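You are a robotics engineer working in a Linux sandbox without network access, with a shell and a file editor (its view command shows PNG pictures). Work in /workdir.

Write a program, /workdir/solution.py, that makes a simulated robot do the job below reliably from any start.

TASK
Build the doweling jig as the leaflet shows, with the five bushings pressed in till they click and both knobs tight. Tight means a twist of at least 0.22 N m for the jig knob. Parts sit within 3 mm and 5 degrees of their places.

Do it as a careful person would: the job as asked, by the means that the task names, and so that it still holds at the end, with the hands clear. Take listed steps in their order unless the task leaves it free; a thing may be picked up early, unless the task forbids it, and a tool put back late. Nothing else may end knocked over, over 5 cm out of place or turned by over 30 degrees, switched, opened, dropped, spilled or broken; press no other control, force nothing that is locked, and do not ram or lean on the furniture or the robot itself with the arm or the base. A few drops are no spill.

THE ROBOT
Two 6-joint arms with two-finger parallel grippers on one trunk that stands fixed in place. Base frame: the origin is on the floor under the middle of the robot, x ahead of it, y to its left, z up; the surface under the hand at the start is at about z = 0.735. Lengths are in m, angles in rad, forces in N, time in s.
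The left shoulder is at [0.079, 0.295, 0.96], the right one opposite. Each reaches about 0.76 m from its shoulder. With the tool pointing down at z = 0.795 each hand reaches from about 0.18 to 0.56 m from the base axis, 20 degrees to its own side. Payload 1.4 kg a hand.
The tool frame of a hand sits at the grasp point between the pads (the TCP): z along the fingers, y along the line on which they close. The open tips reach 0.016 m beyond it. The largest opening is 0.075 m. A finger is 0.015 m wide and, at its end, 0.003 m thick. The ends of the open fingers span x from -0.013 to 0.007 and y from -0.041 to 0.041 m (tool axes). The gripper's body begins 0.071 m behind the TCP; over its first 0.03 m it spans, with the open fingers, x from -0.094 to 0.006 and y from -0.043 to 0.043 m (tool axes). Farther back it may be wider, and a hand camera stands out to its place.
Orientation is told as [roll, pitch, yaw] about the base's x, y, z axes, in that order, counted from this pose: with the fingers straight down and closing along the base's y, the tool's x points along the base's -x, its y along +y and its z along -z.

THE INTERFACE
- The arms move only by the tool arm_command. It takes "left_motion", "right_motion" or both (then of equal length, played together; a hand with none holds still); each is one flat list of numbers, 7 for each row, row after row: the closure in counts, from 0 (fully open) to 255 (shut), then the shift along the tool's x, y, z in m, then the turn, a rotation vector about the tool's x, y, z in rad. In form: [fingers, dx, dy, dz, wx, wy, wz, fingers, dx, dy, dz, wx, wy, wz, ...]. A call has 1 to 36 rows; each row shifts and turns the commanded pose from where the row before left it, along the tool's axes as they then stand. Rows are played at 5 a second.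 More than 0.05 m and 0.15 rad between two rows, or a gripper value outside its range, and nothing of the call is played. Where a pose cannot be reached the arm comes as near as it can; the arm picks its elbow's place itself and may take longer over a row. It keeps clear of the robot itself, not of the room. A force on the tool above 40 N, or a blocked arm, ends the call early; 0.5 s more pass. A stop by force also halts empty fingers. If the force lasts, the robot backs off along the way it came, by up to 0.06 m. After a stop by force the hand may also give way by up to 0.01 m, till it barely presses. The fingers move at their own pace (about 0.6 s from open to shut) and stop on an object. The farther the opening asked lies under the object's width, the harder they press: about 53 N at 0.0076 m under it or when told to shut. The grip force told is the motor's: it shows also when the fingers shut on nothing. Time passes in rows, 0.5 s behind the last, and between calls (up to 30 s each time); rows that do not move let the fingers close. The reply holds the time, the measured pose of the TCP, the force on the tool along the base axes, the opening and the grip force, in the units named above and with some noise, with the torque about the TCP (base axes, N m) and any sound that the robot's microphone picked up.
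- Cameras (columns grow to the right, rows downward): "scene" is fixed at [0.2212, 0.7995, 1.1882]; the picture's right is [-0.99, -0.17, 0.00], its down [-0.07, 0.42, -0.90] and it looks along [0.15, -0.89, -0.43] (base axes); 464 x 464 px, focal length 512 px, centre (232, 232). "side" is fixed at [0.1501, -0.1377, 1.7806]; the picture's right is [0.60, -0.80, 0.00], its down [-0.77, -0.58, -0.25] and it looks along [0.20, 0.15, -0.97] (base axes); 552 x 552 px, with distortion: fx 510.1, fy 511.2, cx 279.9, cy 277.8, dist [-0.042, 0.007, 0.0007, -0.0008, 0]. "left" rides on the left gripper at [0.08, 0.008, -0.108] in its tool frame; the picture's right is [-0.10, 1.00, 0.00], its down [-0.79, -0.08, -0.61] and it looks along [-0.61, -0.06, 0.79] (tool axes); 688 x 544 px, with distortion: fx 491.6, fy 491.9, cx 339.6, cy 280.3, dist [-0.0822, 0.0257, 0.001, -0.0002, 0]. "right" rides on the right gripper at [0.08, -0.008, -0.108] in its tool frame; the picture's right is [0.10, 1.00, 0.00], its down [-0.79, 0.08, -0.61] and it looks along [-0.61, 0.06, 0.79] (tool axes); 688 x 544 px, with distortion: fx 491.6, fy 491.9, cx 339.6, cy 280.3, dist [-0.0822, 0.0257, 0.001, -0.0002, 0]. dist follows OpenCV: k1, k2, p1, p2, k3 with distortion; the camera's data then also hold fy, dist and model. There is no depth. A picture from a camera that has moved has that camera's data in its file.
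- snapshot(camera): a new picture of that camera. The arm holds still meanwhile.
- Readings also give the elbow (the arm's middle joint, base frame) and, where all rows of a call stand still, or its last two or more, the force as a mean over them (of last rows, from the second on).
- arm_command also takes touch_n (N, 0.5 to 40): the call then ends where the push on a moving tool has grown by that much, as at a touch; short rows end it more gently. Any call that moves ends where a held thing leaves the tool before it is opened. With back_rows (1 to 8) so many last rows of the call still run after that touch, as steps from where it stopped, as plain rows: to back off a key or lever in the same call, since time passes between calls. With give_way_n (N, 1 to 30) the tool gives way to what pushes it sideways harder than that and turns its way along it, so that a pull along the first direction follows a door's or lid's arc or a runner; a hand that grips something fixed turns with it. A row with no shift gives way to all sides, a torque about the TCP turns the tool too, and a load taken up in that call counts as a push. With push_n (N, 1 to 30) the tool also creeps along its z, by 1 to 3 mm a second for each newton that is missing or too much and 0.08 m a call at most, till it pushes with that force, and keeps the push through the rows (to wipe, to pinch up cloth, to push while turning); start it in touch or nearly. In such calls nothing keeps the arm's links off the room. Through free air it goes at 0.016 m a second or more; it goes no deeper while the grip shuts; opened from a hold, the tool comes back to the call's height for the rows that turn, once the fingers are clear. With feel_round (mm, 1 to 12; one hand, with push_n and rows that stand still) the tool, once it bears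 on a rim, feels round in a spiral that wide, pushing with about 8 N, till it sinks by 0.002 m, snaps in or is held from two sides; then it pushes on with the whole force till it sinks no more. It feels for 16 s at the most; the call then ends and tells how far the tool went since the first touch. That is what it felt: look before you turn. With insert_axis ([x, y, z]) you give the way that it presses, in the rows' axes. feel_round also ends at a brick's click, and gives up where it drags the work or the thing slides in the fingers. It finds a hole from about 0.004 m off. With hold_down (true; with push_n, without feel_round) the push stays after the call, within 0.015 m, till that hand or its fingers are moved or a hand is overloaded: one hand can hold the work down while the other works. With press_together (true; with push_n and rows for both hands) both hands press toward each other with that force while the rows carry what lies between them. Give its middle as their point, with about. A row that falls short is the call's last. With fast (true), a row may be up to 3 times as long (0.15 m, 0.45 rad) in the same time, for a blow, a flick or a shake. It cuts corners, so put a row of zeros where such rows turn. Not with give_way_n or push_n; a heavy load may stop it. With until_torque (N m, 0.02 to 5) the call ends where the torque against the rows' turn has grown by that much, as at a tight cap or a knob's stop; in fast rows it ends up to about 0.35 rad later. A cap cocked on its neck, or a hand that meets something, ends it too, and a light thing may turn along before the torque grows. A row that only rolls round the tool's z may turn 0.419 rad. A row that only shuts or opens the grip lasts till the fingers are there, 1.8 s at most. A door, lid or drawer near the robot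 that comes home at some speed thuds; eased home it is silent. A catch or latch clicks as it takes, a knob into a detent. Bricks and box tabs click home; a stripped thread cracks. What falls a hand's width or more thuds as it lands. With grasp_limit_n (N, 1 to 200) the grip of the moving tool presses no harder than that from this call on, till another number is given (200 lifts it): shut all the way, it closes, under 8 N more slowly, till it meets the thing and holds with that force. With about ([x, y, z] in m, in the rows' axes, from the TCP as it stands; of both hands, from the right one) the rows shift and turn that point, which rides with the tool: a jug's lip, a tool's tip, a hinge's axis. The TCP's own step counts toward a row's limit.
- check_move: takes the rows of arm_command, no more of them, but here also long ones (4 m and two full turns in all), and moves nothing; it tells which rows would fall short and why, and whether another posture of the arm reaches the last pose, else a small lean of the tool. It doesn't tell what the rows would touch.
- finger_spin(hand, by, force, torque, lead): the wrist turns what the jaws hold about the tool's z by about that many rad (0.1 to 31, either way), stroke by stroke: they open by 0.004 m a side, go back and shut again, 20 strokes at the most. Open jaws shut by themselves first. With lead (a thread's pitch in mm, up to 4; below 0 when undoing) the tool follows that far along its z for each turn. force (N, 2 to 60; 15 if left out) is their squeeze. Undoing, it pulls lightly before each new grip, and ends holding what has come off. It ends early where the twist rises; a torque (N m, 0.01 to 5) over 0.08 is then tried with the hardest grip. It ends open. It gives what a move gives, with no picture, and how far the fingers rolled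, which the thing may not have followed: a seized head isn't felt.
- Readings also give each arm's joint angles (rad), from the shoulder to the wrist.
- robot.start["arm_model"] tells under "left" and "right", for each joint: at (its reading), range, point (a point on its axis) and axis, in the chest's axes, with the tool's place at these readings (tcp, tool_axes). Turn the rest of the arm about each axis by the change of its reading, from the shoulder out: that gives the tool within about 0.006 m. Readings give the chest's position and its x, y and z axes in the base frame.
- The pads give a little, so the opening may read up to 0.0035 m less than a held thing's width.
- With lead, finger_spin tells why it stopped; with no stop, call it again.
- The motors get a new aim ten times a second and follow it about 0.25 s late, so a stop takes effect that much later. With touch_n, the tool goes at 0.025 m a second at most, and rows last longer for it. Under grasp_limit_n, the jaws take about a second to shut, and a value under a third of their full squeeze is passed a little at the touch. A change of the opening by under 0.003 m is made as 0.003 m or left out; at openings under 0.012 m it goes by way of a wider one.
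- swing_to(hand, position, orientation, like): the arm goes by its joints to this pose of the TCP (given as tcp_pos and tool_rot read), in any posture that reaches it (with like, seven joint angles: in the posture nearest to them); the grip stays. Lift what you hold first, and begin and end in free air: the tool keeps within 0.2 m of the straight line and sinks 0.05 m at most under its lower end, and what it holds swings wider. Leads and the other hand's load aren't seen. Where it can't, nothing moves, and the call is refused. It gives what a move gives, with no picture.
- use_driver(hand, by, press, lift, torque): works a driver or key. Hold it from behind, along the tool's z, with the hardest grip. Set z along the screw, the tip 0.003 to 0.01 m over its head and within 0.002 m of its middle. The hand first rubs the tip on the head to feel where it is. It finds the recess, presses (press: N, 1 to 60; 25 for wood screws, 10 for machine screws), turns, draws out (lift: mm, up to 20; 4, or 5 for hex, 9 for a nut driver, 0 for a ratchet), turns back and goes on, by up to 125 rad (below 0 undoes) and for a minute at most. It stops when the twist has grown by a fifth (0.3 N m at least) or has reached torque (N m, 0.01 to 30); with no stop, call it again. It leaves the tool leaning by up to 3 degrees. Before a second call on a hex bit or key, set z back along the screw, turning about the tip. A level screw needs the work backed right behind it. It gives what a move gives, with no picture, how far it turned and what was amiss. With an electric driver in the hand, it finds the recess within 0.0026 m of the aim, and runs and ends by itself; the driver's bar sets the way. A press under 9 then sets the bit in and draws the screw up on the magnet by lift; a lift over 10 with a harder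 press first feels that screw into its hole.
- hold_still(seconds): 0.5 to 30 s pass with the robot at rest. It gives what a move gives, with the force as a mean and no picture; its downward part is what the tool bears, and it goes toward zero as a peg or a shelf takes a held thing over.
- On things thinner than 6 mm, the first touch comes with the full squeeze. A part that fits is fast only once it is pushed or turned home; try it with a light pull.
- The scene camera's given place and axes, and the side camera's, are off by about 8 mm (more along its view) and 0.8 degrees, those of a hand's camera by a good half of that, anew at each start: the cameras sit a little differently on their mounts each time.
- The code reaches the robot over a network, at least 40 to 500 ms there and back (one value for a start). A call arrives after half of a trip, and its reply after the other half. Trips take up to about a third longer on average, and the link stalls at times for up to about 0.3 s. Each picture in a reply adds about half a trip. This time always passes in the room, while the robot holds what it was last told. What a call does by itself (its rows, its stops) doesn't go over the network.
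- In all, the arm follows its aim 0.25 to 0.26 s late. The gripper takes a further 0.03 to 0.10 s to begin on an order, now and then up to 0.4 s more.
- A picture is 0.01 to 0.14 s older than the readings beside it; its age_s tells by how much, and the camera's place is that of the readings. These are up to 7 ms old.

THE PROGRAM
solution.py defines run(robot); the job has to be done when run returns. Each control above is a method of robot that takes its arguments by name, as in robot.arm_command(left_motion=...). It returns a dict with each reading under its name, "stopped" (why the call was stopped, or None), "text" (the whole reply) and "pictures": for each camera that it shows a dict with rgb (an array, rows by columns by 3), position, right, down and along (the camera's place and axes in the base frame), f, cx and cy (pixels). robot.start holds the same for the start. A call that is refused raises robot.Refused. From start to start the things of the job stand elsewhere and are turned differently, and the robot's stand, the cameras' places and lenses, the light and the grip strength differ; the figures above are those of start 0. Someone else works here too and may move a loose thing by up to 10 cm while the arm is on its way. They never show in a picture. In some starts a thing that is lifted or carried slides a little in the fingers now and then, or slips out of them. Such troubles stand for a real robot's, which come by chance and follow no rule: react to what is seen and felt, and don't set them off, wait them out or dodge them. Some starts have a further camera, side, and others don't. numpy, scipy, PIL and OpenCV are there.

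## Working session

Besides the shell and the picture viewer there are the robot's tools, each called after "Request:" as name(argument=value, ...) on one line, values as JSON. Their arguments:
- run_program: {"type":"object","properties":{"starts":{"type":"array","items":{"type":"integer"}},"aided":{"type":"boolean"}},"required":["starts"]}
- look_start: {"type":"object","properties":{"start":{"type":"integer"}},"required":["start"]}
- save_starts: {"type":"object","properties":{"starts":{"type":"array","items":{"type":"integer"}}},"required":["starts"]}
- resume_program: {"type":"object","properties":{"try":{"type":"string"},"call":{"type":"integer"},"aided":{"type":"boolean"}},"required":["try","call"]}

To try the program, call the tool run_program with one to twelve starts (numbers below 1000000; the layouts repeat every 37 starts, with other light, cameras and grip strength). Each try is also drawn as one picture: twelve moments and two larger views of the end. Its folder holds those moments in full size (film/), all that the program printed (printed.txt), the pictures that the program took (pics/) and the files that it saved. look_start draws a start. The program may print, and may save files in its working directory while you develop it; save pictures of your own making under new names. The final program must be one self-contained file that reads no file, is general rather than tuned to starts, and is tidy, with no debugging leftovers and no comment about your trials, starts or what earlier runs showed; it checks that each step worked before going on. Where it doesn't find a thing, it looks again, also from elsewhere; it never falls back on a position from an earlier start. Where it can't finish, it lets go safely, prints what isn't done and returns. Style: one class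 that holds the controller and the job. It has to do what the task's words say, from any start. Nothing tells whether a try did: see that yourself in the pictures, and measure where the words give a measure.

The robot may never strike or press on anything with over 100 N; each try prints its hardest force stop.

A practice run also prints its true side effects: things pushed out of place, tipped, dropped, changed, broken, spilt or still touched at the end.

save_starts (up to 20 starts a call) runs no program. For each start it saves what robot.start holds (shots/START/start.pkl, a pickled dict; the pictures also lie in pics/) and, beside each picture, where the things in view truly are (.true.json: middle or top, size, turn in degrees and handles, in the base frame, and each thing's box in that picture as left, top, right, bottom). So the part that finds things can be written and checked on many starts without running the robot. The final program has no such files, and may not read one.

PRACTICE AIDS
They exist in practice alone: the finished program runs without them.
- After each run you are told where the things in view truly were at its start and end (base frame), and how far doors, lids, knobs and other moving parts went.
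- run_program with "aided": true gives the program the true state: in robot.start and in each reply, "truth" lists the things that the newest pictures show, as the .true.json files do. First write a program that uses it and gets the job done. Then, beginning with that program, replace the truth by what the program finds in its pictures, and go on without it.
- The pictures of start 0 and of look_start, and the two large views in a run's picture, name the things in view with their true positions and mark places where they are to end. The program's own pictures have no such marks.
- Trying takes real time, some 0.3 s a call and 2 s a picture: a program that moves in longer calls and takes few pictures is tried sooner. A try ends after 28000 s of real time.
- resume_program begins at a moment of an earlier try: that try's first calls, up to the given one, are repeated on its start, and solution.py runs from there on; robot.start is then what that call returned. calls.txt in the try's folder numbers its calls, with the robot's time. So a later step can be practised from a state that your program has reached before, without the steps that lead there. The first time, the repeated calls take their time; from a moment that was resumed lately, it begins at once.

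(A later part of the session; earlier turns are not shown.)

```bash
cd /workdir; cat dev/f_find.py dev/g_move.py
```

```text
    # ------------------------------------------------------------ finding things

    def unexplained(self, view, but=()):
        """The pixels that show neither the gripper nor a known thing."""
        camera, free = self.camera(view), view.free.copy()
        for part in self.parts:
            for solid in part.shape[:1 + 4 * (part is self.bed) + 3 * (part.kind in HEADS)] * (part not in but):
                corners = place(self.where(part, view), corners_of(solid))
                if local(camera, corners)[:, 2].min() > 0.02:
                    paint_out(free, project(view, camera, corners), 7)
        return free

    def bench_map(self, views, height, but=()):
        """Seen from above: how much the bench at this height looks like wood or any solid thing, how pale and how rich
        in edges it is, and where that is known. Things already found are left out."""
        points = bench_at(height)
        total = np.zeros((*points.shape[:2], 5), np.float32)
        for view in views:
            camera = self.camera(view)
            free = view.unexplained = self.unexplained(view, but)
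            pixels, away = project(view, camera, points), camera[:3, 3] - points
            distance = np.linalg.norm(away, axis=2)
            weight = sample(free, pixels, cv2.INTER_NEAREST) * (away[..., 2] > 0.5 * distance) * away[..., 2] / distance**3
            weight[weight > 0] *= ~crossed(PLINTH, points[weight > 0], camera[:3, 3], 5 * MM)
            if weight.any():
                colour = np.log(sample(cv2.blur(view.rgb, (3, 3)), pixels) + np.float32(10))
                warmth, light = colour[..., 0] - colour[..., 2], colour[..., 1]
                warmth -= np.percentile(warmth[weight > 0], 15)
                light -= np.median(light[(weight > 0) & (warmth < 0.04)])
                edges = sample(cv2.GaussianBlur(np.linalg.norm(edge_field(view, 0), axis=2)**2, (0, 0), 3), pixels)
                layers = np.dstack([(warmth - 0.07) / 0.08, (light - 0.18) / 0.1, (-light - 0.25) / 0.2, 7 * edges, np.ones_like(light)])
                total += weight[..., None] * layers.clip(0, 1)
        warm, pale, dark, edgy = (total[..., :4] / (total[..., 4:] + 1e-9)).transpose(2, 0, 1)
        return Record(wood=np.maximum(warm, pale), solid=np.maximum(warm, dark), pale=pale, edgy=edgy, known=total[..., 4] > 0)

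    def bed_guesses(self, view):
        """The frames at which the bed may lie, by the patches of wood in a view."""
        bench = self.bench_map([view], 0.02, but=self.parts)
        peaks = footprint_peaks(bench.wood, bench.known, (0.285, 0.115), np.arange(0, np.pi, 4 * DEG), 2)
        frames = [pose((x, y, TABLE), rot_z(turn)) for _, x, y, yaw in peaks for turn in (yaw, yaw + np.pi)]
        return [frame for frame in frames + [self.bed.frame] if frame[:3, 0] @ self.bed.frame[:3, 0] > 0.5] if self.tied else frames

    def find_bed(self, views):
        """Finds the bed, and which way round it lies, in the views of one hand, whose own errors may still be unknown.
        Of the guesses that fit one view it keeps the one that the others bear out best."""
        def fit(view):
            self.renew_play(view.hand, view.joints)
            return self.sight(view, self.bed, 0.5), len(self.visible_edges(view, self.bed)[0])

        before, guesses, best = self.memory(), [], (0.68, None)
        for view, frame in [(view, frame) for view in views for frame in self.bed_guesses(view)]:
            self.bed.frame = self.bed.frame if self.tied else frame
            self.nudge(view, self.bed, frame)
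            guesses.append((fit(view), view, self.memory()))
            self.recall(before)
        for first, seen_in, memory in sorted(guesses, key=lambda guess: -guess[0][0] * guess[0][1] / (guess[0][1] + 15))[:5]:
            self.recall(memory)
            shares, counts = np.transpose([first] + [fit(view) for view in views if view is not seen_in])
            if shares @ counts / (counts.sum() + 40) > best[0]:
                best = shares @ counts / (counts.sum() + 40), self.memory()
        self.recall(best[1] or before)
        if best[1]:
            self.tied.add(views[0].hand)
        for view in views:
            view.fields = {}

    def best_views(self, views, spot, count=3):
        """The views that show this spot of the bench best."""
        around = spot + 0.014 * np.array([[0, 0, 0], [1, 0, 0], [-1, 0, 0], [0, 1, 0], [0, -1, 0]])
        rated = []
        for view in views:
            camera = self.camera(view)
            eye = camera[:3, 3]
            shown = in_view(view, project(view, camera, around))
            shown[shown] = ~self.hidden(around[shown], eye, view)
            if shown.sum() >= 3:
                rated.append((shown.mean()**2 * (eye[2] - spot[2])**0.5 / norm(eye - spot)**1.5, len(rated), view))
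        return [view for rating, _, view in sorted(rated, reverse=True)[:count] if rating > 0.45 * max(rated)[0]]

    def match(self, views, kind, frames, reach, together=True):
        """Shifts each frame along the bench, by up to reach, to where its edges fit best: (score, frame), best first."""
        shifts, found = np.mgrid[-7:8, -7:8].reshape(2, -1).T * reach / 7, []
        for frame in frames:
            scores, total = [np.zeros(len(shifts))], 20
            for view in views:
                (*edges, shown), camera = self.visible_edges(view, new_part(kind, frame)), self.camera(view)
                if len(edges[0]) >= 15:
                    spots, pixels, normals = trace(view, camera, frame, *edges)
                    moved = pixels + np.einsum("nik,tk->tni", pixel_motion(view, camera, spots)[..., :2], shifts)
                    blur = 3 if reach / 7 * view.focal[0] / norm(camera[:3, 3] - frame[:3, 3]) > 2.4 else 1.5 if together else 1
                    scores.append(field_score(view, blur, moved, normals) * len(spots))
                    total += len(spots) * (1 if kind in FOOTPRINTS else max(1, 0.8 / shown))
            score = np.sum(scores, 0)
            found.append(((score.max() if together else np.max(scores, 1).sum()) / total, shifted(frame, np.r_[shifts[score.argmax()], 0])))
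        return sorted(found, key=lambda pair: -pair[0])

    def surroundings(self, view, kind, frame):
        """How many stray edges lie just around the thing, how much better it stands out from the bench than its
        border does, and its colour against the bench: lightness, redness and yellowness, as logs of ratios."""
        camera = self.camera(view)
        eye, outside = local(frame, camera[:3, 3]), np.ones_like(view.free)
        for solid in SHAPES[kind]:
            if solid.kind != "ring":
                paint_out(outside, project(view, camera, place(frame, corners_of(solid))), 1)
        scale = view.focal[0] / norm(eye)
        x, y, width, height = cv2.boundingRect(1 - outside)
        box = np.s_[max(y - 45, 0):y + height + 45, max(x - 45, 0):x + width + 45]
        out, inward = (cv2.distanceTransform(mask, cv2.DIST_L2, 3) for mask in (outside[box], 1 - outside[box]))
        free, colour = view.unexplained[box] > 0, np.log(cv2.blur(view.rgb[box], (3, 3)) + 8.0) @ TINTS
        own, border = free & (inward > 0.8 * MM * scale), free & (out > 1.5 + MM * scale) & (out < 1.5 + 5 * MM * scale)
        ground = colour[free & (out > 8 * MM * scale) & (out < 45)]
        if min(own.sum(), border.sum(), len(ground)) < 10:
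            return np.full(5, np.nan)
        colour -= np.median(ground[ground[:, 1] + ground[:, 2] <= np.median(ground[:, 1] + ground[:, 2])], 0)
        odd = np.minimum(np.linalg.norm(colour / (0.6, 0.035, 0.045), axis=2), 1)
        stray = (np.linalg.norm(edge_field(view, 0)[box][border], axis=1)**4).sum() / ((out > 0) & (out < 1.2)).sum()
        return np.r_[stray, odd[own].mean() - odd[border].mean(), np.median(colour[own], 0)]

    def identify(self, views, kind, frames, reach):
        """The likeliest place of a thing of this kind that lies about like one of the frames: its score and frame."""
        best = Record(score=-1.0, kind=kind, frame=frames[0])
        coarse = self.match(views, kind, frames, reach)
        for score, frame in coarse[:6]:
            if score > max(0.12, coarse[0][0] - 0.15):
                turns = np.linspace(-6, 6, 5) * DEG * np.sqrt(min(1, 0.03 / RADIUS[kind])) if len(frames) > 1 else [0]
                score, frame = self.match(views, kind, [twisted(frame, np.r_[np.zeros(5), turn]) for turn in turns], 2.5 * MM, False)[0]
                looks = np.array([self.surroundings(view, kind, frame) for view in views])
                if np.isfinite(looks).any() and not self.taken(frame):
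                    looks = np.nanmean(looks, 0)
                    low, high = np.reshape(COLOURS[kind], (3, 2)).T
                    off_colour = np.maximum(np.maximum(low - looks[2:], looks[2:] - high), 0) @ (0.4, 1.5, 1.2)
                    total = score * (1 + 1.4 * looks[1]) - 0.22 * looks[0] - off_colour
                    if total > best.score:
                        best = Record(score=total, kind=kind, frame=frame, feat=np.r_[score,0,off_colour,looks])
        return best

    def best_sightings(self, views, spot, kinds, ways=1):
        """For each kind and way to rest: how well it explains what these views show at a spot. Best first."""
        views = self.best_views(views, spot + (TABLE + 0.01) * UP)
        found = [self.identify(views, kind, laid_out(way, spot), 0.014 + 0.005 * (RADIUS[kind] > 0.035))
                 for kind in kinds for way in RESTS[kind][:ways]]
        return sorted(found, key=lambda sighting: -sighting.score)

    def taken(self, frame):
        """Whether a known thing is already there."""
        spot = place(frame, [(0, 0, 2 * MM)])
        return any(distance_to(part.shape, local(self.where(part), spot))[0] < 6 * MM for part in self.parts)

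    def accept(self, views, sighting):
        """Takes the sighted thing into what is believed."""
        part = self.add(new_part(sighting.kind, sighting.frame), on_bench(2 * MM, 0.1 * MM / RADIUS[sighting.kind] * 12))
        for view in self.best_views(views, sighting.frame[:3, 3] + 0.02 * UP, 3 + 5 * (part.kind in FOOTPRINTS)):
            self.renew_play(view.hand, view.joints)
            self.sight(view, part, 0.55)
        for view in views:
            view.unexplained = self.unexplained(view)
        self.span = min(self.span[0], part.frame[1, 3]), max(self.span[1], part.frame[1, 3])

    def find_large(self, views):
        """Finds the long parts and the holder."""
        bench = self.bench_map(views, 0.012)
        for kind in filter(self.lacking, FOOTPRINTS):
            found = [self.identify(self.best_views(views, np.array([x, y, TABLE + 0.02])), kind,
                                   [pose((x, y, TABLE), rot_z(yaw + turn * DEG)) for turn in range(-6, 7, 2)], 0.011)
                     for _, x, y, yaw in footprint_peaks(bench.wood, bench.known, FOOTPRINTS[kind], np.arange(0, np.pi, 4 * DEG), 4)]
            best = max(found, key=lambda sighting: sighting.score, default=None)
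            if best and best.score > LIKELY:
                self.accept(views, best)

    def find_small(self, views, ways=1, count=60, looks=8):
        """Finds the small parts that are lacking; goes for a close look at those that the views leave in doubt."""
        def kinds():
            return [kind for kind in RESTS if kind not in FOOTPRINTS and self.lacking(kind)]

        bench = self.bench_map(views, 0.008)
        wanted = (abs(BENCH - self.bed.frame[:2, 3]) < (0.4, 0.56)).all(2) & (BENCH[..., 0] < 0.78)
        doubtful = []
        for rank, spot in enumerate(blobs(bench, wanted)[:count]):
            for best in self.best_sightings(views, spot, kinds(), ways)[:1]:
                if best.score > SURE:
                    self.accept(views, best)
                elif best.score > 0.2:
                    doubtful.append((best.score - 0.004 * rank, best.frame))
        for _, frame in sorted(doubtful, key=lambda pair: -pair[0]):
            if looks and kinds() and not self.taken(frame):
                looks -= 1
                for view in self.look_at(frame[:3, 3], 0.1):
                    best = self.best_sightings([view], frame[:3, 3] * (1, 1, 0), kinds(), ways)[0]
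                    if best.score > LIKELY:
                        self.accept([view], best)

    def survey(self, ways=1):
        """Looks over the whole bench with both hands, each time from somewhat other places."""
        offset, views = SURVEY_OFFSETS[self.surveys % len(SURVEY_OFFSETS)], []
        for hand in HANDS:
            self.set_jaws(hand, OPEN)
            if self.surveys:
                self.park(hand)
        self.surveys += 1
        for lookouts in zip(*LOOKOUTS.values()):
            aims = {hand: within_range(hand, pose(np.add(at[:3], offset), rot_z(at[4]) @ rot_y(at[3]) @ DOWN))
                    for hand, at in zip(HANDS, lookouts)}
            self.play({hand: self.rows(hand, [aim], straight=False) for hand, aim in aims.items()}, rest=2)
            views += [self.look(hand) for hand in HANDS]
        for hand in HANDS[::-1]:
            self.find_bed([view for view in views if view.hand == hand])
        views = [view for view in views if view.hand in self.tied]
        if views:
            leaflet = leaflet_in(self.bench_map(views, 0), self.bed.frame[0, 3] + 0.12)
            if leaflet is not None and self.lacking("leaflet"):
                self.add(new_part("leaflet", leaflet), np.zeros(6))
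            self.find_large(views)
            self.find_small(views, ways)

    # ------------------------------------------------------------ moving

    def call(self, control, **arguments):
        try:
            self.reading = getattr(self.robot, control)(**arguments)
        except self.robot.Refused as refusal:
            raise Mishap(f"a move was refused ({refusal})") from refusal
        self.heard += "".join(line for line in self.reading["text"].splitlines() if line.startswith("heard"))
        return self.reading["stopped"]

    def as_read(self, hand, tool):
        """What the tool reads when it truly has this pose."""
        return chain(hand, self.joints_for(hand, tool))[0]

    def loaded(self, hand, tool, point, force):
        """The joints to command so that the soft arm, held at this pose, presses down on a point with this force."""
        joints = self.joints_for(hand, tool)
        _, points, directions = self.true_chain(hand, joints)
        return joints - force * np.cross(directions, point - points)[:, 2] / STIFFNESS

    def rows(self, hand, aims, step=0.045, straight=True, fast=False):
        """Rows that lead the hand's command through these poses, straight or by its joints."""
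        here, rows = self.command[hand], []
        for aim in aims:
            start, whole, joints = here, twist_between(here, aim), solve_joints(hand, np.array([here, aim]))
            longest = np.array([step, 0.148]) * (2.2 if fast else 1)
            count = int(max(np.linalg.norm(whole.reshape(2, 3), axis=1) / longest)) + 1
            while True:
                way = [start] + [twisted(start, whole * share) if straight else chain(hand, (1 - share, share) @ joints)[0]
                                 for share in np.arange(1, count) / count] + [aim]
                steps = np.array([twist_between(np.eye(4), inverse(a) @ b) for a, b in zip(way, way[1:])])
                if (np.linalg.norm(steps.reshape(-1, 2, 3), axis=2) < longest * (1.08, 1)).all():
                    break
                count, straight = count + 1, straight or count > 80
            here, rows = aim, rows + steps.tolist()
        return rows

    def play(self, rows, rest=1, **options):
        """Plays rows ({hand: rows}) and a few still ones behind them. Returns why it stopped early, or None."""
        count = max(map(len, rows.values())) + rest
        for first in range(0, count, 36):
            batch = {hand: np.array((own + [[0.0] * 6] * count)[:count][first:first + 36]) for hand, own in rows.items()}
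            motions = {hand + "_motion": np.insert(own, 0, self.closure[hand], 1).ravel().tolist() for hand, own in batch.items()}
            stopped = self.call("arm_command", **motions, **options)
            for hand, own in batch.items():
                for row in own:
                    self.command[hand] = self.command[hand] @ pose(row[:3], rot(row[3:]))
                if stopped or "out of reach" in self.reading["text"]:
                    self.command[hand] = self.read_tool(hand)
            if stopped and self.carried and "left the tool" in stopped:
                raise Lost(self.carried.part, f"the {self.carried.part.kind} slipped out")
            if stopped:
                return stopped

    def steer(self, hand, aims, step=0.015, rest=1, leads=(-np.inf, np.inf)):
        """Moves the command on by as much as the tool has to go to pass through these true poses,
        but keeps its lead over the tool within bounds."""
        here = self.read_tool(hand)
        aims = [twisted(here, np.clip(self.lead(hand) + twist_between(here, self.as_read(hand, aim)), *leads)) for aim in aims]
        return self.play({hand: self.rows(hand, aims, step)}, rest)

    def lead(self, hand):
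        """How far the command is shifted and turned beyond the tool; the soft arm pushes in proportion."""
        return twist_between(self.read_tool(hand), self.command[hand])

    def relax(self, hand):
        """Takes the command back to where the tool is."""
        self.play({hand: self.rows(hand, [self.read_tool(hand)], 0.02)})

    def look(self, hand):
        view = self.make_view(hand, self.robot.snapshot(camera=hand)["pictures"][hand])
        self.take_in(view)
        view.unexplained = self.unexplained(view)
        return view

    def set_jaws(self, hand, width):
        self.closure[hand] = float(np.clip(255 * (1 - width / OPEN), 0, 255))

    def work_jaws(self, hand, width):
        self.set_jaws(hand, width)
        self.play({hand: []}, rest=2)
        return self.reading[hand + "_gripper_width"]

    def lifted(self, hand, tool, points, height):
        """A pose in reach, about above this one, at which all the hand's points are so high over the bench."""
        raised = shifted(tool, UP * max(TABLE + height - place(tool, points)[:, 2].min(), 0))
        inward = (shoulder(hand) - tool[:3, 3]) * (1, 1, 0)
        tries = np.array([shifted(raised, inward / norm(inward) * pull) for pull in (0, 0.02, 0.05, 0.08, -0.03, 0.12, -0.07, 0.16)])
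        return tries[np.argmax(np.minimum(self.margin(hand, tries), 0.05))]

    def travel(self, hand, goal):
        """Takes the hand and what it holds through free air to this pose."""
        held = self.held_by(hand)
        points, slack = gripper_points(max(self.reading[hand + "_gripper_width"], OPEN * (1 - self.closure[hand] / 255)))
        for part in held:
            body = points_on(part.shape)
            points, slack = np.vstack([points, place(part.frame, body)]), np.r_[slack, np.full(len(body), 2 * MM)]
        start, best = self.tool(hand), None
        for height in 0, 0.08, 0.14, 0.18, 0.23:
            stops = [self.lifted(hand, end, points, height) for end in (start, goal) if height] + [goal]
            postures = [self.joints(hand)] + [self.joints_for(hand, stop) for stop in stops]
            way = np.array([self.true_chain(hand, joints)[0] for a, b in zip(postures, postures[1:])
                            for joints in np.linspace(a, b, 2 + int(abs(b - a).max() / 0.04))])
            swept = points @ way[:, :3, :3].swapaxes(1, 2) + way[:, None, :3, 3]
            room = self.room(swept, slack, held)
            needed = np.min([room[end] + np.linalg.norm((swept - swept[end]) * (0.7, 0.7, 0.1), axis=2).min(1) for end in (0, -1)], 0)
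            spare = min((room - np.minimum(needed, 0.028)).min() + 3 * MM, 0)
            if best is None or spare > best[0]:
                best = spare, stops
            if spare == 0:
                break
        stops = [stop for stop, last in zip(best[1], [start] + best[1]) if stop is goal or norm(twist_between(last, stop)) > 5 * MM]
        if self.play({hand: self.rows(hand, np.repeat([self.as_read(hand, stop) for stop in stops], 2, 0), straight=False)}, rest=0):
            raise Mishap(f"the {hand} arm was stopped on its way")
        if norm(self.lead(hand)[:3]) > 0.025:
            self.command[hand] = self.read_tool(hand)

    def settle(self, hand, aim, across, along, points=((0, 0, 0.01),), tries=5, step=0.015):
        """Works the soft arm up to this pose, till these points of the tool's frame are near enough across and along
        the vertical, or it is held up. Returns the miss that is left, in multiples of what was allowed."""
        idle = self.lead(hand)
        for left in range(tries, -1, -1):
            miss = place(self.tool(hand), points) - place(aim, points)
            miss = max(np.hypot(miss[:, 0], miss[:, 1]).max() / across, abs(miss[:, 2]).max() / along)
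            if miss < 1 or not left or min(norm((self.lead(hand) - idle)[:3]), norm(self.lead(hand)[:3])) > 0.011:
                return miss
            self.steer(hand, [aim], step)

    def park(self, hand):
        """Takes the hand out of the way."""
        parked = pose((0.24, 0.42 * SIDE[hand], 0.99), rot_z(0.5 * SIDE[hand]) @ DOWN)
        if norm(self.tool(hand)[:3, 3] - parked[:3, 3]) > 0.04:
            self.travel(hand, parked)

    def go_to(self, hand, goal):
        self.park(HANDS[hand == "left"])
        self.travel(hand, goal)

    def look_at(self, spot, distance):
        """Points a hand at the spot from about this far and takes a view, if any pose allows it."""
        tools = np.concatenate([facing(spot, ALL_ROUND, range(-45, 31, 15)) @ pose((0, 0, -away)) for away in (distance, distance + 0.04)])
        options = []
        for hand in HANDS:
            eyes = (tools @ self.mount[hand])[:, :3, 3]
            steep = (eyes - spot)[:, 2] / np.linalg.norm(eyes - spot, axis=1)
            way = abs(solve_joints(hand, tools) - self.joints(hand)).max(1)
            costs = self.rate(hand, tools, OPEN, None, 0.02) + 4 * (1 - steep) + 0.15 * way + 8 * np.linalg.norm(eyes - spot, axis=1)
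            options += [(costs[index], hand, index, eyes[index]) for index in np.flatnonzero(np.isfinite(costs))]
        around = spot + 0.012 * np.array([[1, 0, 0.5], [-1, 0, 0.5], [0, 1, 0.5], [0, -1, 0.5]])
        options = [(cost + self.hidden(around, eye, None).sum(), hand, index) for cost, hand, index, eye in sorted(options)[:60]]
        if not options:
            return []
        _, hand, index = min(options)
        self.set_jaws(hand, OPEN)
        self.go_to(hand, tools[index])
        self.play({hand: []}, rest=1)
        return [self.look(hand)]
```

```bash
cd /workdir; cat dev/h_plan.py dev/j_job.py dev/z_dev.py dev/x_full.py dev/lab.py
```

```text
    # ------------------------------------------------------------ planning

    def room(self, points, slack, but=()):
        """The least room that each set of points has, beyond its slack, from the bench and the things on it.
        To the left and right of all that is known lie the low things of other benches."""
        flat = points.reshape(-1, 3)
        inside = np.minimum(flat[:, 1] - self.span[0], self.span[1] - flat[:, 1]) + 0.06
        room = np.minimum(flat[:, 2] - TABLE, 0.05).clip(None, np.maximum(flat[:, 2] - TABLE - 0.045, inside))
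        near = flat[:, 0] < 0.23
        room[near] = np.minimum(room[near], distance_to(PLINTH, flat[near]) + 4 * MM)
        for part in self.parts:
            if part not in but:
                frame = self.where(part)
                near = ((flat - frame[:3, 3])**2).sum(1) < (RADIUS[part.kind] + 0.035)**2
                if near.any():
                    room[near] = np.minimum(room[near], distance_to(part.shape, local(frame, flat[near])))
        return (room.reshape(points.shape[:-1]) - slack).min(-1)

    def margin(self, hand, tools):
        """How far the arm is from the ends of its range with the tool truly at these poses."""
        return joint_margin(solve_joints(hand, inverse(self.trunk(hand)) @ tools) - self.calibration[hand][:6])

    def rate(self, hand, tools, width, part, rise, aslant=False):
        """The cost of each pose for the hand, opened so wide: infinite where it is out of reach or something is in the
        way. The hand comes from rise above it or, if aslant, along its fingers."""
        width = np.broadcast_to(width, tools.shape[:-2]).ravel()
        _, first, back = np.unique(np.c_[tools.reshape(-1, 16), width].round(4) + 0.0, axis=0, return_index=True, return_inverse=True)
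        way = np.repeat(tools.reshape(-1, 4, 4)[first, None], 3, 1)
        away = -way[:, :1, :3, 2] if aslant else UP
        way[..., :3, 3] += 4 * MM * UP + away * np.array([[0], [min(0.02, rise / 2)], [rise]])
        margin, lean = self.margin(hand, way).min(1), np.arccos(-way[:, 0, 2, 2].clip(-1, 1))
        cost, reached = np.full(len(way), np.inf), np.flatnonzero((margin > 0.04) & (lean < 66 * DEG))
        shut, slack = gripper_points(0)
        opening = gripper_points(1)[0] - shut
        for some in np.array_split(reached, len(reached) // 200 + 1):
            points = shut + opening * width[first[some], None, None, None]
            room = self.room(points @ way[some, :, :3, :3].swapaxes(-1, -2) + way[some, :, None, :3, 3], slack, [part]).min(1)
            cost[some] = np.where(room > 0, np.maximum(1.5 - room / (2.5 * MM), 0), np.inf)
        steep = way[:, 0, 2, :3] @ self.mount[hand][:3, 3] / norm(self.mount[hand][:3, 3])
        cost += np.maximum(1.5 - 6 * margin, 0) + lean**2 + 5 * np.maximum(0.45 - steep, 0)
        for tool in (tool for who, tool in self.shunned if who == hand):
            cost += 2 * np.exp(-(((way[:, 0] - tool) * (3, 3, 3, 25))**2).sum((1, 2)))
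        return cost[back.ravel()].reshape(tools.shape[:-2])

    def allows(self, move, tools):
        """Whether the hand can bring the held part to these poses."""
        points, slack = gripper_points(move.width + 2 * LET_GO)
        room = self.room(np.array([place(tool, points) for tool in tools]), slack, [move.part])
        return self.margin(move.hand, np.array(tools)).min() > 0.01 and room.min() > -7 * MM

    def taking_costs(self, hand, part, grip, frames, wanted=True):
        """For the part at each of these frames: the cost of taking it by each grip, from above and aslant."""
        usable = np.broadcast_to(wanted, grip.cost.shape)
        costs = np.full((2, len(frames), len(usable)), np.inf)
        for aslant in (0, 1)[:1 + (len(frames) == 1)]:
            tools = frames[:, None] @ grip.take[usable]
            costs[aslant][:, usable] = self.rate(hand, tools, grip.width[usable] + 2 * GAP, part, HOVER, aslant) + 0.3 * aslant
        return costs + grip.cost

    def placing_costs(self, hand, part, grip, frames, rise, wanted):
        """The cost of setting the part down at each of these frames in each grip."""
        costs = np.full((len(frames), len(wanted)), np.inf)
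        costs[:, wanted] = self.rate(hand, frames[:, None] @ grip.hold[wanted], grip.width[wanted] + 2 * LET_GO, part, rise)
        if part.kind == "knob" and frames[0, 2, 3] > TABLE + BAR_TOP * MM:
            costs += np.isinf(np.roll(costs, 3, 0)) + 0.5 * np.isinf(np.roll(costs, 6, 0))
        return costs

    def cheapest(self, part, taking, frames, rise, onward=0.0):
        """The cheapest move of the part, in one grip, to one of the frames."""
        grip, best = rest_of(part).grip, Record(cost=np.inf)
        for hand in HANDS:
            first = taking[hand].min(0)
            total = self.placing_costs(hand, part, grip, frames, rise, np.isfinite(first)) + first + np.reshape(onward, (-1, 1))
            if total.min() < best.cost:
                goal, index = np.unravel_index(total.argmin(), total.shape)
                best = Record(cost=total.min(), part=part, hand=hand, take=grip.take[index], hold=grip.hold[index],
                              width=grip.width[index], least=grip.least[index], aslant=taking[hand][:, index].argmin(),
                              roll=norm((grip.take - grip.hold)[index, 2, :3]), goal=goal, stage=None)
        return best

    def free_spots(self, part):
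        """Spots on the bench, well apart, that are handy and clear enough to set the part down."""
        spots = np.array([(x, y, TABLE + 0.008) for x in np.arange(0.26, 0.53, 0.015) for y in np.arange(-0.5, 0.33, 0.015)])
        spots = spots[[cv2.pointPolygonTest(self.bench_area, spot[:2], False) > 0 for spot in spots]]
        clear = np.min([distance_to(other.shape, local(self.where(other), spots)) for other in self.parts if other is not part], 0)
        rating, chosen = np.minimum(clear, 0.065) - 0.12 * np.hypot(spots[:, 0] - 0.36, 0.4 * (spots[:, 1] - part.frame[1, 3])), []
        for index in np.argsort(-rating):
            if clear[index] > 0.026 and all(norm(spots[index] - spot) > 0.05 for spot in chosen):
                chosen.append(spots[index])
        return [spot * (1, 1, 0) for spot in chosen]

    def plan(self, parts, goals, rise):
        """The best next move to bring one of the parts to one of the goals: straight there, or first to a spot
        on the bench where either hand can take it in a better grip."""
        taking = [{hand: self.taking_costs(hand, part, rest_of(part).grip, part.frame[None])[:, 0] for hand in HANDS} for part in parts]
        best = min((self.cheapest(part, costs, goals, rise) for part, costs in zip(parts, taking)), key=lambda move: move.cost)
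        ways = RESTS[parts[0].kind][:2] * int(best.cost >= DEAR)
        for way, (part, costs) in product(ways, zip(parts, taking)):
            if not np.isfinite(list(costs.values())).any() or way is not ways[0] and best.cost < 2 * DEAR:
                continue
            last = {hand: self.placing_costs(hand, part, way.grip, goals, rise, np.isfinite(way.grip.cost)).min(0) for hand in HANDS}
            for tried, spot in enumerate(self.free_spots(part)):
                if best.cost < DEAR - 1.5 + 0.25 * tried:
                    break
                frames, body = laid_out(way, spot), points_on(part.shape)
                frames = frames[self.room(np.array([place(frame, body) + 0.012 * UP for frame in frames]), 8 * MM, [part]) > 0]
                if len(frames):
                    onward = np.min([(self.taking_costs(hand, part, way.grip, frames, np.isfinite(last[hand]))[0] + last[hand]).min(1)
                                     for hand in HANDS], 0)
                    good = np.argsort(onward)[:8]
                    move = self.cheapest(part, costs, frames[good], HOVER, onward[good] + DETOUR)
                    if move.cost < best.cost:
                        best, move.stage = move, frames[good[move.goal]]
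        return best

    # ------------------------------------------------------------ the job

    def find_all(self):
        """Looks over the bench till the bed and all the parts are known."""
        while self.surveys < 3 and (len(self.tied) < 2 or any(self.lacking(seat.kind) for seat in self.seats)):
            self.survey()
        if len(self.tied) < 2:
            raise Mishap("the bed was not found")
        spots = [part.frame[:2, 3] for part in self.parts if part.kind != "leaflet"]
        self.bench_area = cv2.convexHull(np.array(spots, np.float32))

    def search(self, kind, spot):
        """Looks for a part around the spot where it was last known."""
        for offset in (0, 0), (0.1, 0.1), (0.1, -0.1), (-0.1, -0.1), (-0.1, 0.1):
            if self.lacking(kind):
                views = self.look_at(np.r_[spot[:2] + offset, TABLE], 0.2)
                if views:
                    self.find_large(views) if kind in FOOTPRINTS else self.find_small(views, 9, 12, 2)

    def fetch(self, seat):
        """Brings a part to its seat, by way of the bench where its first grip won't do."""
        if not self.loose(seat.kind) and self.surveys < 7:
            self.survey(9)
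        for _ in range(4):
            if not self.loose(seat.kind):
                raise Mishap(f"no {seat.kind} was found")
            lift = 6 * MM * (seat.kind in HEADS or seat.kind == "knob")
            goals = np.array([shifted(self.bed.frame @ frame, lift * UP) for frame in seat.frames])
            move = self.plan(self.loose(seat.kind), goals, seat.entry + 0.012 - lift)
            if not np.isfinite(move.cost):
                raise Mishap(f"no hand can bring the {seat.kind} to its place")
            self.pick(move)
            if move.stage is None:
                self.insert(move, seat)
                if seat.kind == "knob":
                    self.start_knob(move, seat)
                return self.leave_seated(move, seat)
            self.put_down(move, move.stage)
        raise Mishap(f"no good grip on the {seat.kind} was found")

    def recover(self, mishap, seat):
        """Gets the hands empty and clear, and finds again what was lost; it may have dropped into the seat."""
        lost = getattr(mishap, "part", None)
        if lost and lost is not self.bed:
            last, dropped = inverse(self.bed.frame) @ self.where(lost), lost.parent in HANDS
            self.parts = [part for part in self.parts if part is not lost]
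            self.carried = None
        for hand in HANDS:
            if self.tool(hand)[2, 3] < TABLE + 0.15:
                self.relax(hand)
                self.rise(hand)
        if self.carried:
            self.put_down(self.carried, self.carried.origin)
        if lost is self.bed:
            self.loosen(self.bed, on_bench(0.06, 0.3))
            self.survey()
        elif lost and dropped and norm((last - seat.frames[0])[:2, 3]) < 0.012:
            self.parts.append(lost)
            self.suppose_seated(seat, lost, self.seat_frame(seat, np.argmax(seat.frames[:, :3, 0] @ last[:3, 0])))
            self.confirm(seat)
        elif lost:
            self.search(lost.kind, place(self.bed.frame, last[:3, 3]))

    def fit(self, seat):
        """Does one step of the leaflet; after a mishap it goes on from what then is the case."""
        last = None
        for _ in range(8):
            try:
                if last:
                    print(f"Trying again: {last}.")
                    self.recover(last, seat)
                if seat.part is None:
                    self.fetch(seat)
                if seat.kind in HEADS:
                    self.press(seat)
                if seat.kind == "knob":
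                    self.screw_down(seat)
                seat.done = True
                return
            except Mishap as mishap:
                last = mishap
        raise last

    def build(self):
        try:
            self.find_all()
            for seat in self.seats:
                self.fit(seat)
        except Mishap as mishap:
            print(f"Stopped: {mishap}.")
        with suppress(Mishap):
            if self.carried:
                self.put_down(self.carried, self.carried.origin)
        for hand in HANDS:
            with suppress(Mishap):
                self.park(hand)
        undone = [seat.kind for seat in self.seats if not seat.done]
        print("Not done: " + ", ".join(undone) + "." if undone else "The jig is built.")


def run(robot):
    JigBuilder(robot).build()


# ==== development only ====
import pickle as _pk, time as _time, os as _os, re as _re
np.set_printoptions(precision=2, suppress=True, linewidth=170)
class Spy:
    def __init__(s, robot, n=0):
        s.r=robot; s.start=robot.start; s.Refused=robot.Refused; s.n=n; s.f=open('log.pkl','wb'); s.put('start',{},robot.start); s.truth=robot.start.get('truth')
    def put(s,name,kw,o):
        o=dict(o); o['pictures']={k:{a:b for a,b in p.items() if a!='rgb'} for k,p in o.get('pictures',{}).items()}; o.pop('arm_model',None)
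        _pk.dump((s.n,name,kw,o),s.f); s.f.flush()
    def __getattr__(s,name):
        def f(**kw):
            o=getattr(s.r,name)(**kw); s.n+=1; s.put(name,kw,o)
            if o.get('truth'): s.truth=o['truth']
            return o
        return f
START=int(_re.findall(r'start(\d+)',_os.getcwd())[-1]) if 'start' in _os.getcwd() else 0
_NAMES={'jig bed':'bed','jig fence':'fence','jig stop':'stop','guide bar':'bar','turned spacer':'spacer','thick jig washer':'washer','small drill bushing':'small bushing','medium drill bushing':'medium bushing','large drill bushing':'large bushing','jig knob':'knob','bushing holder':'holder'}
_LOCKS=[]
class Dev(JigBuilder):
    def find_bed(s,views):
        import fcntl
        if not _LOCKS: _LOCKS.append(open(f'/tmp/lock{START%3}','w')); fcntl.flock(_LOCKS[0],fcntl.LOCK_EX)
        super().find_bed(views)
    quiet=False; trace_calls=False
    def note(s,*a): print(f"[{s.robot.n} {s.reading['t']:.0f}s]",*a,flush=True)
    def call(s,control,**kw):
        r=super().call(control,**kw); extra=[l for l in s.reading['text'].split('\n') if not _re.match(r'(t:|left_|right_|chest|left joints|right joints|stops so far)',l)]
        if r or extra: s.note('  !',control,r,extra)
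        s.watch()
        return r
    def sight(s,view,part,needed=0.4):
        a=s.where(part,view); t=s.true_chain(view.hand,view.joints)[0]; r=super().sight(view,part,needed); b=s.where(part,view); t2=s.true_chain(view.hand,view.joints)[0]
        if not s.quiet:
            d=twist_between(inverse(t)@a,inverse(t2)@b); s.note(f'  sight {part.kind} {r:.2f} in tool',d[:3]/MM,d[3:]/DEG)
            s.shown=(view,)
            if part.kind not in('bed','spacer') or part.parent is not s.bed and part is not s.bed or r<.7: s.draw(view)
        return r
    def draw(s,view):
        im=view.rgb[...,::-1].copy()
        for p in s.parts:
            e=s.visible_edges(view,p)[:2]
            if len(e[0]):
                for u in trace(view,s.camera(view),s.where(p,view),*e)[1]: cv2.circle(im,tuple(int(k) for k in np.round(u).clip(-9,1e4)),0,(255,0,255),-1)
        cv2.imwrite(f'v{view.n:03d}.jpg',im[::-1,::-1],[1,93])
    def look(s,hand):
        v=super().look(hand); v.n=s.robot.n
        if not s.quiet: _pk.dump((s.state(),{k:x for k,x in vars(v).items() if k in('hand','joints','width','focal','centre','rgb','n')}),open(f'view{v.n:03d}.pkl','wb'))
        return v
    def state(s):
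        return _pk.dumps({k:v for k,v in vars(s).items() if k not in('robot','reading','shown','views','close')}|{'reading':{k:v for k,v in s.reading.items() if k not in('pictures','arm_model')}})
    def checkpoint(s,tag):
        open(f'cp{s.robot.n:03d}.pkl','wb').write(s.state()); s.note('== checkpoint',tag)
    @classmethod
    def restore(c,robot,run,n):
        s=c.__new__(c); s.robot=Spy(robot,n); vars(s).update(_pk.load(open(f'/workdir/runs/{run}/cp{n:03d}.pkl','rb')))
        for p in s.parts: p.shape=SHAPES.get(p.kind,p.shape)
        if not hasattr(s,'command'): s.command={h:s.read_tool(h) for h in HANDS}
        return s
    seen_truth={}
    def watch(s):
        pass
    def true_of(s,part):
        T=[t for t in s.robot.truth or [] if _NAMES.get(t['name'])==part.kind]
        if not T: return ''
        t=min(T,key=lambda t:norm(t['centre']-s.where(part)[:3,3])); return f"TRUE {t['centre']} y{t['yaw']} t{t['tilt']}"
    def survey(s,ways=1):
        s.quiet=True; t=_time.time()
        try: super().survey(ways)
        finally:
            s.quiet=False; s.close=s.shown=None
            while _LOCKS: _LOCKS.pop().close()
            import gc,ctypes; gc.collect(); ctypes.CDLL(None).malloc_trim(0)
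        s.note('survey',round(_time.time()-t),'s real; lacking',[k for k in list(SHAPES) if s.lacking(k)])
    def look_at(s,spot,d):
        q=s.quiet; s.quiet=False; V=super().look_at(spot,d); s.quiet=q; s.note('  look_at',spot,d,[v.hand for v in V]); s.close=V; return V
    def best_sightings(s,views,spot,kinds,ways=1):
        r=super().best_sightings(views,spot,kinds,ways)
        if len(views)==1 and r and r[0].score>.2: s.note('   sightings',spot[:2],[(k.kind[:6],round(float(k.score),2)) for k in r[:3]])
        return r
    def accept(s,views,g):
        q=s.quiet; s.quiet=len(views)>1; super().accept(views,g); s.quiet=q; s.note('  found',g.kind,round(float(g.score),2),s.parts[-1].frame[:3,3]*1000)
    def identify(s,views,kind,frames,reach):
        r=super().identify(views,kind,frames,reach); s.last_score=r.score; return r
    def refind(s,view,part):
        try: super().refind(view,part)
        finally: s.note('  refind',part.kind,round(float(s.last_score),2),s.true_of(part))
    def plan(s,parts,goals,rise):
        t=_time.time(); m=super().plan(parts,goals,rise)
        if np.isfinite(m.cost): s.note('plan',m.part.kind,m.hand,f'cost {m.cost:.1f} stage',m.stage is not None and m.stage[:2,3],f'lean {np.arccos(-(s.where(m.part)@m.take)[2,2])/DEG:.0f}>{np.arccos(-m.hold[2,2])/DEG:.0f} roll {m.roll/DEG:.0f} aslant {m.aslant} {_time.time()-t:.0f}s')
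        return m
    def pick(s,m):
        try: super().pick(m)
        finally: s.note('  picked',m.part.kind,f"width {s.reading[m.hand+'_gripper_width']/MM:.1f}/{m.width/MM:.0f}",s.reading[m.hand+'_grasp_force'])
    def feed(s,m,goal,entry,end,*a):
        n=s.robot.n; e=twist_between(goal,s.where(m.part)); h=super().feed(m,goal,entry,end,*a); e2=twist_between(goal,s.where(m.part))
        s.note(f'  feed {s.robot.n-n} calls from',e[:3]/MM,e[3:]/DEG,'to',e2[:3]/MM,s.reading[m.hand+'_force'],s.true_of(m.part)); return h
    def stroke(s,hand,axis,angle,piece,force,limit):
        r=super().stroke(hand,axis,angle,piece,force,limit); s.note(f'  stroke {r[0]/DEG:.0f}/{angle/DEG:.0f} F{force}',r[1],[(t['centre'][2],t['yaw']) for t in s.robot.truth or [] if t['name']=='jig bed' or t['name']=='jig knob' and t['centre'][2]>.8]); return r
    def lean_on(s,hand,tools,point,force,rest=2,**o):
        r=super().lean_on(hand,tools,point,force,rest,**o)
        if s.closure[hand]==255 and s.reading[hand+'_gripper_width']<0.01: s.note('  press',force,s.reading[hand+'_force'],(s.tool(hand)-tools[0])[:3,3]/MM,f'lean {np.arccos(-tools[0][2,2])/DEG:.0f}')
        return r
    def fit(s,seat):
        if not seat.done: s.checkpoint(seat.kind); super().fit(seat)
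    def find_all(s):
        if s.bench_area is None: super().find_all()
    def recover(s,m,seat):
        s.note('MISHAP',m); super().recover(m,seat)
    def check_hold(s,m):
        g=m.grasp; q=s.quiet; v=super().check_hold(m)
        if m.grasp is not g: t=twist_between(g,m.grasp); s.note('  SLID',t[:3]/MM,t[3:]/DEG,s.true_of(m.part))
        return v
def run(robot):
    import traceback
    J=Dev(Spy(robot))
    try: J.build()
    except Exception: print(traceback.format_exc()[-700:])
    
import sys,pickle,time,glob,os
D='/workdir/dev/'
FILES=sorted(glob.glob(D+'[a-m]_*.py'))
exec(compile(''.join(open(f).read() for f in FILES),'sol','exec'))
np.set_printoptions(precision=2,suppress=True,linewidth=170)
TRUTH=pickle.load(open('/workdir/tmp/T.pkl','rb'))
NAMES={'jig bed':'bed','jig fence':'fence','jig stop':'stop','guide bar':'bar','turned spacer':'spacer','thick jig washer':'washer','small drill bushing':'small bushing','medium drill bushing':'medium bushing','large drill bushing':'large bushing','jig knob':'knob','bushing holder':'holder'}
def fake(start): return JigBuilder(Record(start=start))
def load_view(J,l):
    h=l['hand']; J.reading=dict(J.reading); J.reading.update({h+'_tcp_pos':l['p'],h+'_tool_rot':l['rpy'],h+'_gripper_width':l['w']})
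    return J.make_view(h,l['pic'])
def overlay(J,view,sc=1,parts=None,flip=True):
    im=cv2.resize(view.rgb,None,fx=sc,fy=sc,interpolation=cv2.INTER_CUBIC)[...,::-1].copy()
    for p in parts or (J.parts+[new_part('fingers',np.eye(4),view.hand)]*(view.width>0.07)):
        e=J.visible_edges(view,p)[:2]
        if len(e[0])==0: continue
        for u in trace(view,J.camera(view),J.where(p,view),*e)[1]:
            cv2.circle(im,tuple(int(k) for k in np.round((u+0.5)*sc-0.5).clip(-9,1e4)),int(sc>2),(255,0,0),-1)
    return im[::-1,::-1].copy() if flip else im
def sheet(ims,cols,out='/workdir/tmp/m.png'):
    H=max(i.shape[0] for i in ims);W=max(i.shape[1] for i in ims)
    ims=[np.pad(i,((0,H-i.shape[0]),(0,W-i.shape[1]),(0,0))) for i in ims]
    while len(ims)%cols: ims.append(ims[0]*0)
    cv2.imwrite(out,np.vstack([np.hstack(ims[i:i+cols]) for i in range(0,len(ims),cols)]))
def load_log(run):
    out=[]; f=open(f'/workdir/runs/{run}/log.pkl','rb')
    files=sorted([g for g in glob.glob(f'/workdir/runs/{run}/pics/*.png') if g.endswith(('left.png','right.png'))],key=lambda g:(int(os.path.basename(g).split('_')[0]),g))
    while True:
        try: out.append(pickle.load(f))
        except EOFError: break
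    shots=[e for e in out if e[1]=='snapshot' and e[2]['camera'] in HANDS]
    for e,g in zip(shots[::-1],files[::-1]): e[3]['pictures'][e[2]['camera']]['file']=g
    for h,g in zip(HANDS,files):
        if h in out[0][3]['pictures']: out[0][3]['pictures'][h]['file']=g
    return out
def with_rgb(o):
    o=dict(o); o['pictures']={k:dict(p,rgb=cv2.imread(p['file'])[...,::-1].copy()) for k,p in o['pictures'].items() if 'file' in p}; return o
def survey_views(run,count=12):
    L=load_log(run); J=fake(with_rgb(L[0][3])); V=[]
    for n,name,kw,o in L[1:]:
        if name=='snapshot':
            h=kw['camera']; V.append(J.make_view(h,with_rgb(o)['pictures'][h]))
            if len(V)==count: break
        elif 'left_tcp_pos' in o: J.reading=o
    return J,V
def truth_frame(t):
    k=NAMES[t['name']]; c=np.array(t['centre']); yaw=t['yaw']*DEG
    if k=='stop': yaw+=np.pi/2
    if 'bushing' in k: return shifted(pose(axes=rot_z(yaw+np.pi))@RESTS[k][0].frame,(*c[:2],0))
    return pose((*c[:2],TABLE),rot_z(yaw))
def truth_scene(s):
    J=fake(pickle.load(open('/workdir/shots/6/start.pkl','rb')))
    for t in TRUTH[s]:
        k=NAMES.get(t['name'])
        if k=='bed': J.bed.frame=truth_frame(t)
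        elif k: J.add(new_part(k,truth_frame(t)),on_bench(.001,.01))
    J.bench_area=cv2.convexHull(np.array([p.frame[:2,3] for p in J.parts],np.float32))
    J.span=min(p.frame[1,3] for p in J.parts),max(p.frame[1,3] for p in J.parts)
    return J
def load_state(run,n):
    st,v=pickle.load(open(f'/workdir/runs/{run}/view{n:03d}.pkl','rb')); J=JigBuilder.__new__(JigBuilder); vars(J).update(pickle.loads(st))
    for p in J.parts: p.shape=SHAPES.get(p.kind,p.shape)
    view=Record(**v,fields={},free=np.ones(v['rgb'].shape[:2],np.uint8),tones=develop(dict(rgb=v['rgb'],f=500,cx=0,cy=0)).tones); J.mask_gripper(view)
    return J,view
def crop(J,view,point,half=50,sc=4,parts=None):
    c=project(view,J.camera(view),point); im=overlay(J,view,sc,parts,False) if parts!=[] else cv2.resize(view.rgb[...,::-1].copy(),None,fx=sc,fy=sc,interpolation=cv2.INTER_CUBIC)
    return cv2.getRectSubPix(im,(2*half*sc,2*half*sc),tuple(float(k) for k in np.clip(c,0,(687,543))*sc))[::-1,::-1].copy()
def unpack(item):
    J=JigBuilder.__new__(JigBuilder); vars(J).update(pickle.loads(item[0])); V=[]
    for p in J.parts: p.shape=SHAPES.get(p.kind,p.shape)
    for v in item[1]:
        view=Record(**v,fields={},free=np.ones(v['rgb'].shape[:2],np.uint8),tones=develop(dict(rgb=v['rgb'],f=500,cx=0,cy=0)).tones); J.mask_gripper(view); view.unexplained=J.unexplained(view); V.append(view)
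    return J,V,item[2]
```

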